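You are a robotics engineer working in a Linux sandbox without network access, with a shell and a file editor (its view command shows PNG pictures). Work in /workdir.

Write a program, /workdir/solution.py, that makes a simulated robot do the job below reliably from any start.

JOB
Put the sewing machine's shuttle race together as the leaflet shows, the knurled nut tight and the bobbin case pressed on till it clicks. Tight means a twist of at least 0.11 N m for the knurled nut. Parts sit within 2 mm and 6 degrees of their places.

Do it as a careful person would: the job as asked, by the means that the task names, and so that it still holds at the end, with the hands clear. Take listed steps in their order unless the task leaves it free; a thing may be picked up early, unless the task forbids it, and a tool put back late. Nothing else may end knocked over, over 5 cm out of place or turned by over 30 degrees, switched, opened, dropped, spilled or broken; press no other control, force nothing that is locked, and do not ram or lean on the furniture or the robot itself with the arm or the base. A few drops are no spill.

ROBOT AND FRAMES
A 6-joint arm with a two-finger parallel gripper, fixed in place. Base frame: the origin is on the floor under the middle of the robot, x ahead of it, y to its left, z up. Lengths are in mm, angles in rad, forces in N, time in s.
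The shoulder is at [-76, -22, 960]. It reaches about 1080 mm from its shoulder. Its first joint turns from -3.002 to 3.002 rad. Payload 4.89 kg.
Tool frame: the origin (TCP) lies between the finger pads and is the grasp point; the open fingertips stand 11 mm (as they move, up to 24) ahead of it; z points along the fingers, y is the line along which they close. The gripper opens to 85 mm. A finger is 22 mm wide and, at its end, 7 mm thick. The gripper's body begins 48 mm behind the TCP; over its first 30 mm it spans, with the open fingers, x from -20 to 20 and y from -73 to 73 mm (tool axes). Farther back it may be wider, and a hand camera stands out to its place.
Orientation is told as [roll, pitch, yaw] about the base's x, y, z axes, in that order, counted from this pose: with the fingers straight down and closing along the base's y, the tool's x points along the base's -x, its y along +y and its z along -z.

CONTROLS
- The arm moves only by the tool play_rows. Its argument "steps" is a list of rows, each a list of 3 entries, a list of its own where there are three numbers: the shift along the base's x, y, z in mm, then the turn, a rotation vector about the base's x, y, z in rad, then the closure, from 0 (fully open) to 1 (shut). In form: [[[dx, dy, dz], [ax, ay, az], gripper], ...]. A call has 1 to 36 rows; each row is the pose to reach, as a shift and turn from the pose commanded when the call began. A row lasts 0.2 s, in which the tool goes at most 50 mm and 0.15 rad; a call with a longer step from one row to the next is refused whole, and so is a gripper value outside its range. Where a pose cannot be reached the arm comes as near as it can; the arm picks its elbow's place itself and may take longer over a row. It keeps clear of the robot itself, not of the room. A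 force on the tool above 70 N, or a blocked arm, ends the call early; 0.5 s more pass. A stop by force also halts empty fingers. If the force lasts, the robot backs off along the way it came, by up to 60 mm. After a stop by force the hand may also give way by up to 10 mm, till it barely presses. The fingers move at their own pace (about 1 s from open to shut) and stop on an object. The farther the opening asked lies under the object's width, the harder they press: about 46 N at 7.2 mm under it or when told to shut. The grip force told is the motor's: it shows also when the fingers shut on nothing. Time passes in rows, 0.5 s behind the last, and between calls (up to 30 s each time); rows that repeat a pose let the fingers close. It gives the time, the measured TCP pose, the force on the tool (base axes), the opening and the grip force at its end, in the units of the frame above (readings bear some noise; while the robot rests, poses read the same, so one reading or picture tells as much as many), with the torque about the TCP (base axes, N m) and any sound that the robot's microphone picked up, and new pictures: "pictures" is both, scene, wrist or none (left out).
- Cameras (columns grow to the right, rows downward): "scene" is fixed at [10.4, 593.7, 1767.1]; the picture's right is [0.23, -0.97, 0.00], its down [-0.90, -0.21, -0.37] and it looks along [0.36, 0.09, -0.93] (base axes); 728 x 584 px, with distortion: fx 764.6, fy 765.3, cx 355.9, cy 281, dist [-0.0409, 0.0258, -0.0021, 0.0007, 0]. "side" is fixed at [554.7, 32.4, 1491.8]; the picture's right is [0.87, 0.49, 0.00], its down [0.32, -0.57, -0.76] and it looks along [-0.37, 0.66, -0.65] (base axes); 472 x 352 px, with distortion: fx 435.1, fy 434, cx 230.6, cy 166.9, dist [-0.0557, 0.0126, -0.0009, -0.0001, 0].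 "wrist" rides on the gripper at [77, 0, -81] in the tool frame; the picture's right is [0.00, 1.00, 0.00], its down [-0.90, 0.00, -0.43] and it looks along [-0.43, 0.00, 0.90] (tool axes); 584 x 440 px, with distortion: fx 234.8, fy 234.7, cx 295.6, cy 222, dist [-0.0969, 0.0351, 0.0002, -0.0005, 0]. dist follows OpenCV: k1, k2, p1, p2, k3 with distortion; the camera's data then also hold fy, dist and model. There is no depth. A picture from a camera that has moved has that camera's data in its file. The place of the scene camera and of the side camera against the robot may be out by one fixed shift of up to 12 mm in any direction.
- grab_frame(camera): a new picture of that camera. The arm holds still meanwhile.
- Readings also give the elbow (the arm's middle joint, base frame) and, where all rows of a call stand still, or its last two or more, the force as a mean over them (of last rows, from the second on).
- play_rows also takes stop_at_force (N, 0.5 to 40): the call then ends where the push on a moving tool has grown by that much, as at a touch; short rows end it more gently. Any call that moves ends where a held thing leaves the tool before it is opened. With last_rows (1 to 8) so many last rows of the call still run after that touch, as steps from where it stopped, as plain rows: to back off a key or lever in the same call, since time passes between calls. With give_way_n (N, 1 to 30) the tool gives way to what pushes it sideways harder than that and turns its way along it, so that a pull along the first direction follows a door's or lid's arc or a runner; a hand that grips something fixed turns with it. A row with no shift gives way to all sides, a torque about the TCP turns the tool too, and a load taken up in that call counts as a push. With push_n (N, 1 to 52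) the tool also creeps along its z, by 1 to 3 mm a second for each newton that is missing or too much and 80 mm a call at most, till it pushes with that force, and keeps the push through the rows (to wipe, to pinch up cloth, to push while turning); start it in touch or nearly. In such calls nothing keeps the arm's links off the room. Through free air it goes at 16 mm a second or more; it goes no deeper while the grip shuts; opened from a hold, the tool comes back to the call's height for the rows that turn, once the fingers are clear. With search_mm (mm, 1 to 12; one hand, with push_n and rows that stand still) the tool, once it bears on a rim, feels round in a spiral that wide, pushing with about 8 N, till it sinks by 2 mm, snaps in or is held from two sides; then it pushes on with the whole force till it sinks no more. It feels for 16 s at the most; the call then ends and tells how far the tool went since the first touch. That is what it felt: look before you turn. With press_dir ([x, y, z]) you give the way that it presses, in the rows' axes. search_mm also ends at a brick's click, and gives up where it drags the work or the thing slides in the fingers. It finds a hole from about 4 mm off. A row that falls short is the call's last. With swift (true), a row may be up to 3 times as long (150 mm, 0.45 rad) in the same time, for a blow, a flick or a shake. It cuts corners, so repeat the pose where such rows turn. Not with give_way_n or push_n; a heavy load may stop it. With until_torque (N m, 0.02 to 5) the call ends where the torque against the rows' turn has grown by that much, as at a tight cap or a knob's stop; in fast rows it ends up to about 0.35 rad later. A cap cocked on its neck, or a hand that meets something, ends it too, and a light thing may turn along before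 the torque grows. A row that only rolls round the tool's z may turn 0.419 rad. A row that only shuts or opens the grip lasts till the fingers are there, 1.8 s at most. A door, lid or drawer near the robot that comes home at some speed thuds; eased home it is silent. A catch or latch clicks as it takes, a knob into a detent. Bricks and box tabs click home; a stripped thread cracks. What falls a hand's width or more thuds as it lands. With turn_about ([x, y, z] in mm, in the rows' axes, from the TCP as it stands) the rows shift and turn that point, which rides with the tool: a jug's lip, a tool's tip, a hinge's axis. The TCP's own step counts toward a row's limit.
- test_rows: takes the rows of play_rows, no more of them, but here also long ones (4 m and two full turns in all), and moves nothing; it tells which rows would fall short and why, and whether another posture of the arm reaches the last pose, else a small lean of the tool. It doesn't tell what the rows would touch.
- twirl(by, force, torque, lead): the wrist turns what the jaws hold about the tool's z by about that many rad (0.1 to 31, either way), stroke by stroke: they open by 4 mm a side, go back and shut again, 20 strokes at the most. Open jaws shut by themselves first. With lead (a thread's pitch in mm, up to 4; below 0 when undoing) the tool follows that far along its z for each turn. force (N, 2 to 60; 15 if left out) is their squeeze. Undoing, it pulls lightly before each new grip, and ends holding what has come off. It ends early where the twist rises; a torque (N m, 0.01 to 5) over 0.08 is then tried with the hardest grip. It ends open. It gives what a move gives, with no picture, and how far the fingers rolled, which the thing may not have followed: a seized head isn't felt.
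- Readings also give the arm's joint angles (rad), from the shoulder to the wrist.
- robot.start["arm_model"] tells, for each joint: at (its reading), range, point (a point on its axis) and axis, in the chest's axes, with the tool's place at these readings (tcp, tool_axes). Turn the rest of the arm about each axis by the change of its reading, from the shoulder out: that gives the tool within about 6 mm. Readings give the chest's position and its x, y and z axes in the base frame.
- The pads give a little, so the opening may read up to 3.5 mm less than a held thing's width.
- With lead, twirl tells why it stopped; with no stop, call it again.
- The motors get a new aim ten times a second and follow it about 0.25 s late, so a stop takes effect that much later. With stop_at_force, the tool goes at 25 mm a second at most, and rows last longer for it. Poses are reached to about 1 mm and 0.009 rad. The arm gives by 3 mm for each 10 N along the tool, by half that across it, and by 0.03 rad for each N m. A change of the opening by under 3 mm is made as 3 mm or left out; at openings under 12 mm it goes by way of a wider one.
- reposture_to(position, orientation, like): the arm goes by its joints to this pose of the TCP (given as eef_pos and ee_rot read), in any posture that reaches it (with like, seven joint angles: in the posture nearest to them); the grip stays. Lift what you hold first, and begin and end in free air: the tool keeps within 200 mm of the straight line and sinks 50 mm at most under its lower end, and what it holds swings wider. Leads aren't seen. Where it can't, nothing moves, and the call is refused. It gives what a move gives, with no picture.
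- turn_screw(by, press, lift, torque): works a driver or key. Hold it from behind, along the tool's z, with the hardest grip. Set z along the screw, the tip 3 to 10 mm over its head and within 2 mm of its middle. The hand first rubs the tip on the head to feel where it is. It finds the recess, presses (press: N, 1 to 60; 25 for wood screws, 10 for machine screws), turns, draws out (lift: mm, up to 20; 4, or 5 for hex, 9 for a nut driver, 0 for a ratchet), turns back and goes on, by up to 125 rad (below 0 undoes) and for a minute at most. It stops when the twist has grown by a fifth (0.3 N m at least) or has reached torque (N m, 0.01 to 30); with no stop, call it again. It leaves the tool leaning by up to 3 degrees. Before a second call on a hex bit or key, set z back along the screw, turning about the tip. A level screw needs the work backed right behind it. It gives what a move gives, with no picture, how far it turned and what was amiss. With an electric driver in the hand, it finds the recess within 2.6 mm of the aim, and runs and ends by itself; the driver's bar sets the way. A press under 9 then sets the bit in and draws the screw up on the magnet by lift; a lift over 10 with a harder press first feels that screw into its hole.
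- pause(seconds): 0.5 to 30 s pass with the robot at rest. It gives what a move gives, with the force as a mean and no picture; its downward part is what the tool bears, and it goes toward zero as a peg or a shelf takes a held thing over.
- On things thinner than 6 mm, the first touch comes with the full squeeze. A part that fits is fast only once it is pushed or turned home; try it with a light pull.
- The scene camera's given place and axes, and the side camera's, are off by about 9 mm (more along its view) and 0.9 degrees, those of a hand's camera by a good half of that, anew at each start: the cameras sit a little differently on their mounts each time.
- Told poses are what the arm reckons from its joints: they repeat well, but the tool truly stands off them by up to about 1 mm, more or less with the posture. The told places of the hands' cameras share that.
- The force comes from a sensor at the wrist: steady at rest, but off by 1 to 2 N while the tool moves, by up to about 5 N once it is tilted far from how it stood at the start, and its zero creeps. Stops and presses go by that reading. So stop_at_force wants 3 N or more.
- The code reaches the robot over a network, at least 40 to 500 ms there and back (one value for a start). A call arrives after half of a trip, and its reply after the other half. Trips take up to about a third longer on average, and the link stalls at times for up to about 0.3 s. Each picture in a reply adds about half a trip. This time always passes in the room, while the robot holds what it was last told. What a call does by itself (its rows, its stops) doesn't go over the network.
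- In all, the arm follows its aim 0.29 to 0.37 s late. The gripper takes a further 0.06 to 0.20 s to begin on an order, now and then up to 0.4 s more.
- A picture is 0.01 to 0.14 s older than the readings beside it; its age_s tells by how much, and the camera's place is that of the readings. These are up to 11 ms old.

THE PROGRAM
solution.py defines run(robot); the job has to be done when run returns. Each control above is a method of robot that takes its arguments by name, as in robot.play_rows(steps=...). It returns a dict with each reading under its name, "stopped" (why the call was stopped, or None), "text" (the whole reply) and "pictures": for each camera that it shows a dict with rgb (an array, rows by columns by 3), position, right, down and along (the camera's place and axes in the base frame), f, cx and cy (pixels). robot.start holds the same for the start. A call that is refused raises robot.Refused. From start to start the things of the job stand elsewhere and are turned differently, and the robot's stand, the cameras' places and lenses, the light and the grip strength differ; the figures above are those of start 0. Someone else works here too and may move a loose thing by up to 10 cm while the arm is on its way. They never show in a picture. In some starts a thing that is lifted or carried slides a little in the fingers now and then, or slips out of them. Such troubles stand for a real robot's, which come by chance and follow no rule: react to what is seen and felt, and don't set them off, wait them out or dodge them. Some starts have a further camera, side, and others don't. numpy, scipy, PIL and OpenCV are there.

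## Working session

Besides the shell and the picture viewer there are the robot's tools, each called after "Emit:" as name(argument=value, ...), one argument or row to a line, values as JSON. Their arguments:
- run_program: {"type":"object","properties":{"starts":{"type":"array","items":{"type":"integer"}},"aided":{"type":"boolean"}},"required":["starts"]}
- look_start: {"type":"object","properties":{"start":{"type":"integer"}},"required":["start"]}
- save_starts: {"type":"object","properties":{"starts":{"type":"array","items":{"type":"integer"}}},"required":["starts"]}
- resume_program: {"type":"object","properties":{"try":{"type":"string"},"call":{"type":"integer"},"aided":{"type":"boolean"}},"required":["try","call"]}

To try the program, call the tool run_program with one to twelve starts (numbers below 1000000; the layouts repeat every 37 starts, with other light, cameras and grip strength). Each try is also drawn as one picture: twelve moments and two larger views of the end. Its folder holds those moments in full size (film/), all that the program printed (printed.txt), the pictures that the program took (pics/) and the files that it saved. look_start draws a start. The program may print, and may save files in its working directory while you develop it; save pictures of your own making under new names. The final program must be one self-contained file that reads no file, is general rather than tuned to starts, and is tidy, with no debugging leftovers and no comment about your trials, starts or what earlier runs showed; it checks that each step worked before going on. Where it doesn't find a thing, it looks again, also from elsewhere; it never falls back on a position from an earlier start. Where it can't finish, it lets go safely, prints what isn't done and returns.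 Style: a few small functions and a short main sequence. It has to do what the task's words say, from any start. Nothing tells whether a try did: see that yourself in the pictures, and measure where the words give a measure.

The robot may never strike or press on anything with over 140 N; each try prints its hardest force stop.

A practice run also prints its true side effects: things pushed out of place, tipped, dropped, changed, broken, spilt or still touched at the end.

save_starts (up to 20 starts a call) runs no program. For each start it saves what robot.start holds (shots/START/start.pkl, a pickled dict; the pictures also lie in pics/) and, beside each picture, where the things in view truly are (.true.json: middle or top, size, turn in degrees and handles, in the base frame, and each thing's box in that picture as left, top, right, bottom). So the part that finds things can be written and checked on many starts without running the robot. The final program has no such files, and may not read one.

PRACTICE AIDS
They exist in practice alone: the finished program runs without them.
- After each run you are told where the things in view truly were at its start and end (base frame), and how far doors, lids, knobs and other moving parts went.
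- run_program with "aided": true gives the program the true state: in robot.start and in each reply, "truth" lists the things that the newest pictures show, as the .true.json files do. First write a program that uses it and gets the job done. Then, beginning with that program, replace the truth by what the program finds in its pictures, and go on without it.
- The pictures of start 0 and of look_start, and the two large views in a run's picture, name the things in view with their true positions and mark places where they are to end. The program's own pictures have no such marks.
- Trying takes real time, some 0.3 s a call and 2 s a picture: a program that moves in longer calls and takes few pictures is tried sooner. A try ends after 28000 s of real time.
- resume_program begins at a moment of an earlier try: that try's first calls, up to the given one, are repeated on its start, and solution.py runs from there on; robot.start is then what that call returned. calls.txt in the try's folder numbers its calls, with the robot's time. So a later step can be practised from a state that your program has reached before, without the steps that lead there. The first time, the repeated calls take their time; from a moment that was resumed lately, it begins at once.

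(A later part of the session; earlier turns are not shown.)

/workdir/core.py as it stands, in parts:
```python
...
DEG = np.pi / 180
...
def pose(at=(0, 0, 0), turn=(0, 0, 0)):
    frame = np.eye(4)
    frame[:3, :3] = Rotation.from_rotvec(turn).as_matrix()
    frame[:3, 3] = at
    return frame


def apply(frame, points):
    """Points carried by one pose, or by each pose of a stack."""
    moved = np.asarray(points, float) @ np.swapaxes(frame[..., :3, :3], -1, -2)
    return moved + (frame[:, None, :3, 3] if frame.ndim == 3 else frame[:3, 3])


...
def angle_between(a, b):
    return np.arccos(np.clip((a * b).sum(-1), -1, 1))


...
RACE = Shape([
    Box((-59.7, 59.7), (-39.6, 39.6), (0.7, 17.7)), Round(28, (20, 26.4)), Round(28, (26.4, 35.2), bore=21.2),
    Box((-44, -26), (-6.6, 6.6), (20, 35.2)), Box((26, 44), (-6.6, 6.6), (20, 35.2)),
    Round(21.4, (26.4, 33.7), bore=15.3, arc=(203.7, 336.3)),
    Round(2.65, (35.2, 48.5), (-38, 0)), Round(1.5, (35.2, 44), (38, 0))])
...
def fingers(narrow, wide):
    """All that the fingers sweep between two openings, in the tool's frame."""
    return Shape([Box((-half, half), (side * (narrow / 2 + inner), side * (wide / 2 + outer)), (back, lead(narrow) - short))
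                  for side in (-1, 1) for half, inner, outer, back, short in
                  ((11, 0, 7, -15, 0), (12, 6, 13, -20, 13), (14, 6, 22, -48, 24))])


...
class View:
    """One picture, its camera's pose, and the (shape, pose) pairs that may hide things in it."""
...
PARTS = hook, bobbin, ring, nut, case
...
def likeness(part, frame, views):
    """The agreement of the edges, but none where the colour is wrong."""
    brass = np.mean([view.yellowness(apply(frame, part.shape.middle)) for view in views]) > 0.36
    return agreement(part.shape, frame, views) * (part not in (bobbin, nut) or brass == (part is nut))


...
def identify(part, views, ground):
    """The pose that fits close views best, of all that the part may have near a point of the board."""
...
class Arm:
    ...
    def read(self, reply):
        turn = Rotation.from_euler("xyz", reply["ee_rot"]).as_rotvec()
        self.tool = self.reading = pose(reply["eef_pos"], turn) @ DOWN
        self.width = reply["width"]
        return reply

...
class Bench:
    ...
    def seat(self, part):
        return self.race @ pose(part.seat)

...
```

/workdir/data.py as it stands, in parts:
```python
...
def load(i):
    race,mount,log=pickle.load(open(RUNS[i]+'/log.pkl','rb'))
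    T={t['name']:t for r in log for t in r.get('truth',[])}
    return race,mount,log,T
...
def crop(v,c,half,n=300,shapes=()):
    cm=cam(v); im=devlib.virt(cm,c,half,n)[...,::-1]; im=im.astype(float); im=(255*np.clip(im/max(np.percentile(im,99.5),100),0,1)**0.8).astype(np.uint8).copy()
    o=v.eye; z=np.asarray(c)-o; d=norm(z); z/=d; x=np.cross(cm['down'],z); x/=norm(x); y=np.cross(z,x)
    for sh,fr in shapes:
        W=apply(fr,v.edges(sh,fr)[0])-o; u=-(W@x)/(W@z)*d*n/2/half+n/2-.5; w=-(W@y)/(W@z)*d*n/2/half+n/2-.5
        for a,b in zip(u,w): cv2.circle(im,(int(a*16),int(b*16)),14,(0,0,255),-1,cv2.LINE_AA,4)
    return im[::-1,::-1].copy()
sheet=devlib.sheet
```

View /workdir/v/a.png

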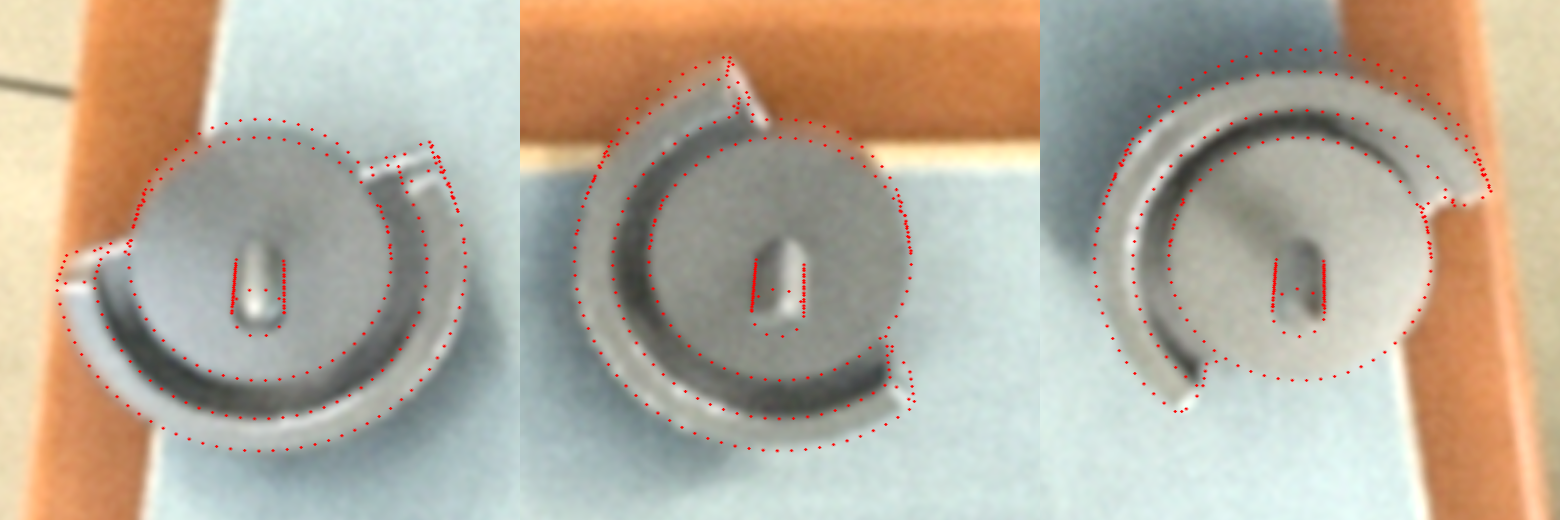

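```bash
cd /workdir && grep -h "in hand" runs/009_*/log.txt | grep -v "@(1[0-9][0-9]\|@(-1[0-9][0-9]" | python3 -c "
import sys,re
off={'shuttle hook':(0,3.7,10.2),'bobbin':(0,0,5.8),'race ring':(0,0,6),'knurled nut':(0,0,7.9),'bobbin case':(0,6.9,9)}
for l in sorted(sys.stdin,key=lambda l:l.split('in hand')[1][:9]):
    m=re.search(r'in hand (.*?) @\((\S+) (\S+) (\S+) \| yaw (\S+) tilt (\S+)\) (\S+) (\S+) .*slid @\((\S+) (\S+) (\S+) \| yaw (\S+) tilt (\S+)\) (\S+) (\S+)  TRUE mid\((\S+) (\S+) (\S+)\) yaw (\S+) tilt (\S+)',l)
    g=[float(x) for x in m.groups()[1:]]; o=off[m[1]]; T=[g[14+i]-o[i] for i in range(3)]
    k=m[1] in('shuttle hook','race ring','bobbin case')
    print('%-5s a%.2f r%.2f kept-err %4.1f %4.1f %4.1f y%3.0f | slid-err %4.1f %4.1f %4.1f y%3.0f t%.0f | tilt %d'%(m[1].split()[-1],g[5],g[13]/g[6],*[g[i]-T[i] for i in range(3)],k*(g[3]-g[17]),*[g[7+i]-T[i] for i in range(3)],k*(g[10]-g[17]),g[11],g[18]))
"; grep -A9 "plan bobbin" runs/009_start5/log.txt | sed -n 1,22p | cut -c1-200
```

```text
bobbin a0.56 r1.21 kept-err -0.4  0.7  1.4 y  0 | slid-err -0.4  3.5 -1.2 y  0 t5 | tilt 0
bobbin a0.67 r1.00 kept-err  0.9 -0.2  0.9 y  0 | slid-err  0.8  0.3  0.4 y  0 t1 | tilt 0
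bobbin a0.74 r1.05 kept-err -1.2  0.5  0.2 y  0 | slid-err -1.4  1.1 -0.4 y  0 t2 | tilt 0
bobbin a0.67 r1.07 kept-err -0.3  0.5  1.3 y  0 | slid-err -0.3  1.0  1.1 y  0 t2 | tilt 0
bobbin a0.58 r1.09 kept-err  0.9  0.9 -0.2 y  0 | slid-err  1.1  2.9 -1.7 y  0 t5 | tilt 0
bobbin a0.60 r1.29 kept-err -0.1 -0.4  0.9 y  0 | slid-err -0.3  3.2 -2.4 y  0 t6 | tilt 0
bobbin a0.57 r1.17 kept-err  0.3 -0.1  0.5 y  0 | slid-err -0.1  3.4 -2.5 y  0 t6 | tilt 0
bobbin a0.47 r1.33 kept-err  0.4  1.1  1.0 y  0 | slid-err  0.4  4.0 -1.3 y  0 t5 | tilt 0
bobbin a0.45 r1.41 kept-err  0.7  0.9  1.7 y  0 | slid-err  1.2  4.5 -1.8 y  0 t5 | tilt 0
bobbin a0.43 r1.55 kept-err  1.1  0.2  1.3 y  0 | slid-err  1.2  4.0 -2.2 y  0 t5 | tilt 0
bobbin a0.40 r1.71 kept-err  0.4  0.7  2.0 y  0 | slid-err  0.4  4.3 -1.1 y  0 t5 | tilt 0
bobbin a0.42 r1.63 kept-err  0.7  0.4  1.5 y  0 | slid-err  0.6  4.1 -1.8 y  0 t6 | tilt 1
bobbin a0.46 r1.30 kept-err  0.4  0.4  1.7 y  0 | slid-err  0.8  3.8 -1.2 y  0 t5 | tilt 0
bobbin a0.38 r1.70 kept-err  0.1  0.6  2.1 y  0 | slid-err  0.2  3.4  0.2 y  0 t6 | tilt 1
bobbin a0.38 r1.74 kept-err  0.2  0.2  1.9 y  0 | slid-err  0.0  3.7 -1.4 y  0 t5 | tilt 1
bobbin a0.44 r1.45 kept-err  0.8  0.2  1.8 y  0 | slid-err  1.2  3.6 -1.7 y  0 t5 | tilt 0
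bobbin a0.40 r1.46 kept-err  0.7  0.6  2.5 y  0 | slid-err  0.6  3.7  0.1 y  0 t6 | tilt 0
case  a0.54 r0.99 kept-err -0.1  0.9  0.0 y -0 | slid-err -0.4  1.4 -0.7 y -0 t0 | tilt 0
case  a0.55 r1.01 kept-err  0.4  0.4  0.3 y -1 | slid-err  0.5  1.4 -0.8 y -1 t1 | tilt 0
case  a0.60 r1.02 kept-err -1.5 -0.7 -0.5 y  0 | slid-err -1.2 -1.2 -0.9 y  0 t1 | tilt 0
case  a0.50 r1.02 kept-err -0.3  1.1  0.7 y -0 | slid-err -0.3  2.0 -0.2 y -0 t1 | tilt 1
case  a0.57 r1.02 kept-err  0.7  0.5  0.0 y -0 | slid-err  0.7  1.1 -0.7 y -0 t1 | tilt 0
case  a0.59 r1.04 kept-err -0.5  0.5  0.3 y  0 | slid-err -0.7  0.0 -0.4 y -1 t0 | tilt 1
case  a0.56 r1.03 kept-err  0.5 -0.8  0.4 y -0 | slid-err  0.1 -0.2 -0.3 y -0 t1 | tilt 0
nut   a0.41 r1.55 kept-err -0.4  0.9  0.1 y  0 | slid-err -0.4  1.3 -1.5 y  0 t6 | tilt 1
nut   a0.44 r1.25 kept-err  0.2  0.2  0.6 y -0 | slid-err  0.2  0.6 -0.6 y -0 t4 | tilt 0
nut   a0.46 r1.35 kept-err -1.3  0.3 -1.0 y  0 | slid-err -1.3  0.4 -1.4 y  0 t2 | tilt 1
nut   a0.52 r1.15 kept-err -0.7  1.5  0.3 y  0 | slid-err -0.6  3.2 -1.8 y  0 t0 | tilt 0
nut   a0.47 r1.23 kept-err  1.0  1.3 -0.3 y -0 | slid-err  1.1  1.7 -1.3 y -0 t4 | tilt 0
nut   a0.55 r1.15 kept-err -0.2  0.8 -0.4 y  0 | slid-err -0.1  1.3 -1.7 y  0 t3 | tilt 1
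nut   a0.52 r1.26 kept-err  0.3 -0.3 -0.1 y -0 | slid-err  0.1 -0.3 -0.8 y -0 t4 | tilt 1
ring  a0.37 r1.31 kept-err -0.4 -0.4  2.2 y  0 | slid-err -0.3  0.1  0.6 y  1 t3 | tilt 4
ring  a0.48 r1.00 kept-err  0.5 -0.3  1.0 y -0 | slid-err  0.5 -0.5  1.4 y -0 t1 | tilt 1
ring  a0.53 r1.00 kept-err -0.7 -0.3  0.5 y  0 | slid-err -0.7 -0.4  0.6 y  0 t1 | tilt 0
ring  a0.48 r1.02 kept-err -0.4  0.7  1.9 y  0 | slid-err -0.4  0.5  2.1 y  0 t0 | tilt 0
ring  a0.47 r1.01 kept-err  0.0  0.5  0.3 y  0 | slid-err  0.0  0.6  0.2 y  0 t0 | tilt 0
ring  a0.48 r1.04 kept-err -0.4  0.2  0.4 y  0 | slid-err -0.5 -0.1  1.0 y  0 t2 | tilt 0
ring  a0.57 r1.01 kept-err  0.2 -0.4  1.0 y -0 | slid-err  0.3 -0.4  0.9 y -0 t0 | tilt 1
hook  a0.50 r1.46 kept-err -0.5  1.0  1.1 y -0 | slid-err -1.0 -0.6  0.3 y  0 t5 | tilt 3
hook  a0.54 r1.04 kept-err  0.0  0.1  0.1 y -2 | slid-err -0.3  0.2 -0.3 y -2 t1 | tilt 0
hook  a0.28 r3.65 kept-err -0.6  0.6 -0.7 y  4 | slid-err  1.8 -0.4  0.1 y  2 t13 | tilt 14
hook  a0.47 r1.30 kept-err -1.3 -0.8  1.3 y -0 | slid-err -1.4 -0.7 -0.3 y  0 t3 | tilt 4
hook  a0.47 r0.99 kept-err -0.1  0.6  0.8 y  1 | slid-err  0.1  0.3  1.5 y  0 t1 | tilt 0
hook  a0.54 r1.02 kept-err  0.5  1.0 -0.4 y -0 | slid-err  0.6  1.2 -0.7 y -1 t1 | tilt 1
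hook  a0.55 r1.01 kept-err  0.3  1.1 -1.1 y -1 | slid-err  0.5  0.8 -0.5 y  0 t0 | tilt 0
hook  a0.48 r0.99 kept-err -0.8  0.3 -0.3 y  0 | slid-err -0.8  0.1 -0.1 y -0 t0 | tilt 0
hook  a0.32 r1.81 kept-err -0.8  0.2 -0.9 y  0 | slid-err -0.9  1.3 -0.3 y  0 t7 | tilt 9
hook  a0.65 r1.02 kept-err  0.7 -0.8 -0.1 y -0 | slid-err  0.6 -1.0  0.3 y  1 t0 | tilt 0
hook  a0.41 r1.15 kept-err  0.9  1.0  1.4 y -6 | slid-err  1.0  0.5  1.9 y -2 t0 | tilt 1
hook  a0.28 r2.06 kept-err  1.1  0.1  0.4 y-16 | slid-err  0.6  0.9  2.0 y-15 t6 | tilt 9
hook  a0.39 r1.16 kept-err  1.4  0.7  1.5 y-12 | slid-err  1.4  0.4  2.5 y-10 t2 | tilt 2
hook  a0.52 r0.98 kept-err  0.1  1.1  1.0 y  1 | slid-err  0.1  1.1  1.0 y -0 t0 | tilt 0
hook  a0.49 r1.01 kept-err  0.2  1.5  1.3 y  0 | slid-err  0.2  1.4  1.3 y  0 t1 | tilt 0
hook  a0.46 r1.01 kept-err  0.5  0.9  1.1 y -0 | slid-err  0.4  0.7  1.1 y  0 t1 | tilt 0
hook  a0.44 r1.04 kept-err  0.4  1.0  1.8 y  0 | slid-err  0.4  1.1  1.6 y -0 t1 | tilt 1
[211 p72 t477] plan bobbin tool @(-100.4 -49.3 35.9 | yaw -90.9 tilt 180.0) width 20.30 goal @(0.0 -0.0 33.2 | yaw 59.1 tilt 0.0) True  TRUE mid(-101.1 -50.1 13.0) yaw -0 tilt 0
[214 p73 t487] before pick bobbin @(-100.4 -49.3 8.4 | yaw 59.2 tilt 0.1) 0.63 (0.07 0.00 -0.00 | -0.0 -0.0 0.0)  TRUE mid(-101.1 -50.1 13.0) yaw -0 tilt 0
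[217 p74 t491] gripped bobbin (0.05 -0.40 -0.02 | -0.3 0.1 -0.2) 20.30  TRUE mid(-101.1 -50.1 13.0) yaw -0 tilt 0
[222 p75 t497] in hand bobbin @(-0.8 -0.6 53.2 | yaw 59.0 tilt 0.1) 0.47 55.72 (0.09 0.33 0.01 | -0.0 -0.0 0.0) slid @(-0.8 2.3 50.9 | yaw 58.8 tilt 5.0) 0.57 73.87  TRUE mid(-1.2 -1.7 58.0) yaw -0 ti
[222 p75 t497] race (-0.11 -1.76 -0.06 | 0.0 0.0 -0.1) 0.51
   <224> play_rows {'stop_at_force': 5} -> [ 0.6 -1.2 75.1] F[1.1, 0.6, 0.9] M[-0.04, 0.11, -0.01] w20.3 g44.9 stopped=stopped in row 3: the force on the tool changed by as much as was aske :: 
[224 p75 t501] left 12.01
   <225> play_rows {'push_n': 9, 'search_mm': 3} -> [-0.5 -1.9 60.8] F[0.3, 0.2, 1.2] M[-0.05, 0.01, 0.02] w20.3 g44.6 stopped=stopped in row 5: it sank and bears again, or is held from two sides;  ::
[225 p75 t505] left after search -2.29
[226 p76 t505] down bobbin @(-0.8 -1.7 30.7 | yaw 59.3 tilt 0.3)  TRUE mid(-1.2 -4.5 38.0) yaw 1 tilt 0
--
[235 p79 t526] plan bobbin tool @(-0.7 -3.6 62.5 | yaw -95.5 tilt 180.0) width 20.30 goal @(0.0 -0.0 33.2 | yaw 54.5 tilt 0.0) True  TRUE mid(-1.2 -4.5 38.0) yaw 1 tilt 0
[238 p80 t535] before pick bobbin @(-1.1 -4.0 34.0 | yaw 54.5 tilt 0.0) 0.55 (-0.45 0.06 -0.04 | -0.0 -0.0 0.0)  TRUE mid(-1.2 -4.5 38.0) yaw 1 tilt 0
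[241 p81 t539] gripped bobbin (-0.43 0.77 0.23 | 0.1 0.1 0.3) 20.30  TRUE mid(-1.2 -4.5 38.0) yaw 1 tilt 0
[245 p82 t543] in hand bobbin @(-0.5 -0.8 52.9 | yaw 54.2 tilt 0.4) 0.45 52.52 (0.21 0.40 0.02 | 0.0 -0.0 -0.0) slid @(-0.0 2.8 49.4 | yaw 54.1 tilt 5.1) 0.58 73.87  TRUE mid(-1.2 -1.7 57.0) yaw -0 ti
[245 p82 t543] race (-0.27 -1.77 -0.09 | 0.0 0.0 -0.1) 0.50
   <247> play_rows {'stop_at_force': 5} -> [-0.1 -2.1 63.5] F[0.6, 0.4, 1.0] M[-0.05, -0.02, 0.03] w20.3 g45.5 stopped=stopped in row 4: the force on the tool changed by as much as was aske :: 
[247 p82 t547] left -2.14
[248 p83 t547] down bobbin @(-0.3 -1.0 30.9 | yaw 54.3 tilt 0.5)  TRUE mid(-1.2 -4.5 39.0) yaw 1 tilt 5
[257 p86 t567] inspect bobbin @(-0.8 -3.9 33.9 | yaw 42.8 tilt 0.0) 0.55  TRUE mid(-1.2 -4.5 38.0) yaw 2 tilt 0
[257 p86 t567] plan bobbin tool @(-0.8 -3.9 62.4 | yaw -92.2 tilt 180.0) width 20.30 goal @(0.0 -0.0 33.2 | yaw 42.8 tilt 0.0) True  TRUE mid(-1.2 -4.5 38.0) yaw 2 tilt 0
[260 p87 t577] before pick bobbin @(-1.1 -4.1 33.8 | yaw 42.8 tilt 0.0) 0.55 (-0.39 0.03 -0.02 | 0.0 -0.0 0.0)  TRUE mid(-1.2 -4.5 38.0) yaw 2 tilt 0
```

```bash
cd /workdir && cat > t17.py <<'EOF'
from data import *
import re,sys
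for d in sorted(glob.glob('runs/009_*'))[int(sys.argv[1])::2]:
    race,mount,pics=pickle.load(open(d+'/pics.pkl','rb'))
    ks=[int(m[1]) for l in open(d+'/log.txt') if (m:=re.search(r' p(\d+) t\d+\] SEATED',l))]
    s=d[9:]
    for j,k in enumerate([6]+ks[:4]):
        vs=[View(p['pictures']['wrist'],mount,[(fingers(85,85),p['tool']),(RACE,race)]+[(q.shape,race@pose(q.seat)) for q in PARTS[:j]]) for p in (pics[k-3:k] if j else [pics[2],pics[4],pics[5]])]
        p=PARTS[j]; f=identify(p,vs,apply(race,(p.seat[0],0,28))); l=inv(race)@f
        s+=f' | {p.name[-4:]} {likeness(p,f,vs):.2f} {l[:3,3].round().astype(int)} t{angle_between(l[:3,2],Z)/DEG:.0f}'
    print(s,flush=True)
EOF
(OMP_NUM_THREADS=1 python3 t17.py 0 > o0.txt 2>&1 & OMP_NUM_THREADS=1 python3 t17.py 1 > o1.txt 2>&1; wait); cat o0.txt o1.txt
```

```text
start0 | hook 0.32 [-1 -1 29] t12 | bbin 0.54 [10 13 27] t82 | ring 0.37 [ 1 -1 34] t171 |  nut 0.00 [-7  0 18] t0 | case 0.38 [ 0  1 45] t171
start15 | hook 0.34 [ 0  0 27] t4 | bbin 0.61 [-5  6 20] t19 | ring 0.42 [ 0  0 35] t180 |  nut 0.00 [-9 -8 33] t87 | case 0.43 [ 1 -1 43] t168
start2 | hook 0.29 [ 0  0 30] t8 | bbin 0.67 [-4  7 19] t19 | ring 0.35 [ 0 -1 41] t172 |  nut 0.00 [-10   1  27] t30 | case 0.43 [ 2 -1 44] t170
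start30 | hook 0.34 [ 0  0 26] t0 | bbin 0.57 [-4  7 20] t20 | ring 0.37 [ 1  0 35] t180 |  nut 0.00 [-7  0 17] t0 | case 0.43 [ 2 -1 43] t171
start10 | hook 0.30 [-1 -1 30] t11 | bbin 0.62 [-15  24  28] t97 | ring 0.36 [ 0 -1 42] t172 |  nut 0.00 [-7  0 19] t0 | case 0.40 [ 1 -1 45] t171
start17 | hook 0.27 [ 0 -1 29] t9 | bbin 0.62 [-5  7 20] t20 | ring 0.38 [ 0  0 36] t180 |  nut 0.00 [-12   6  20] t26 | case 0.36 [ 2 -1 45] t170
start3 | hook 0.32 [ 0 -1 29] t6 | bbin 0.62 [-5  7 20] t19 | ring 0.43 [ 0  0 36] t180 |  nut 0.00 [-6 -4 29] t17 | case 0.44 [ 1 -2 43] t180
start5 | hook 0.30 [ 0 -1 29] t7 | bbin 0.60 [-5  4 20] t18
```

```bash
cd /workdir && cat > t18.py <<'EOF'
from data import *
import re
ims=[]
for d in ['runs/009_start5','runs/009_start3','runs/009_start15','runs/009_start10']:
    race,mount,pics=pickle.load(open(d+'/pics.pkl','rb')); L=open(d+'/log.txt').read()
    for name,p in (('bobbin',bobbin),('knurled nut',nut)):
        for tag in ('before pick','in hand'):
            m=re.search(r' p(\d+) t\d+\] '+tag+' '+name+r' @\((\S+) (\S+) (\S+) \| yaw \S+ tilt [0-5]\.',L)
            if not m: continue
            v=View(pics[int(m[1])-1]['pictures']['wrist'],mount); f=race@pose([float(x) for x in m.groups()[1:]])
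            ims.append((name,crop(v,apply(f,(0,0,7)),17,300,[(p.shape,f)])))
ims=[i for n,i in ims if n=='bobbin'][:6]+[i for n,i in ims if n!='bobbin'][:6]
cv2.imwrite('v/a.png',sheet(ims,6))
EOF
python3 t18.py
```

```text
(no output)
```

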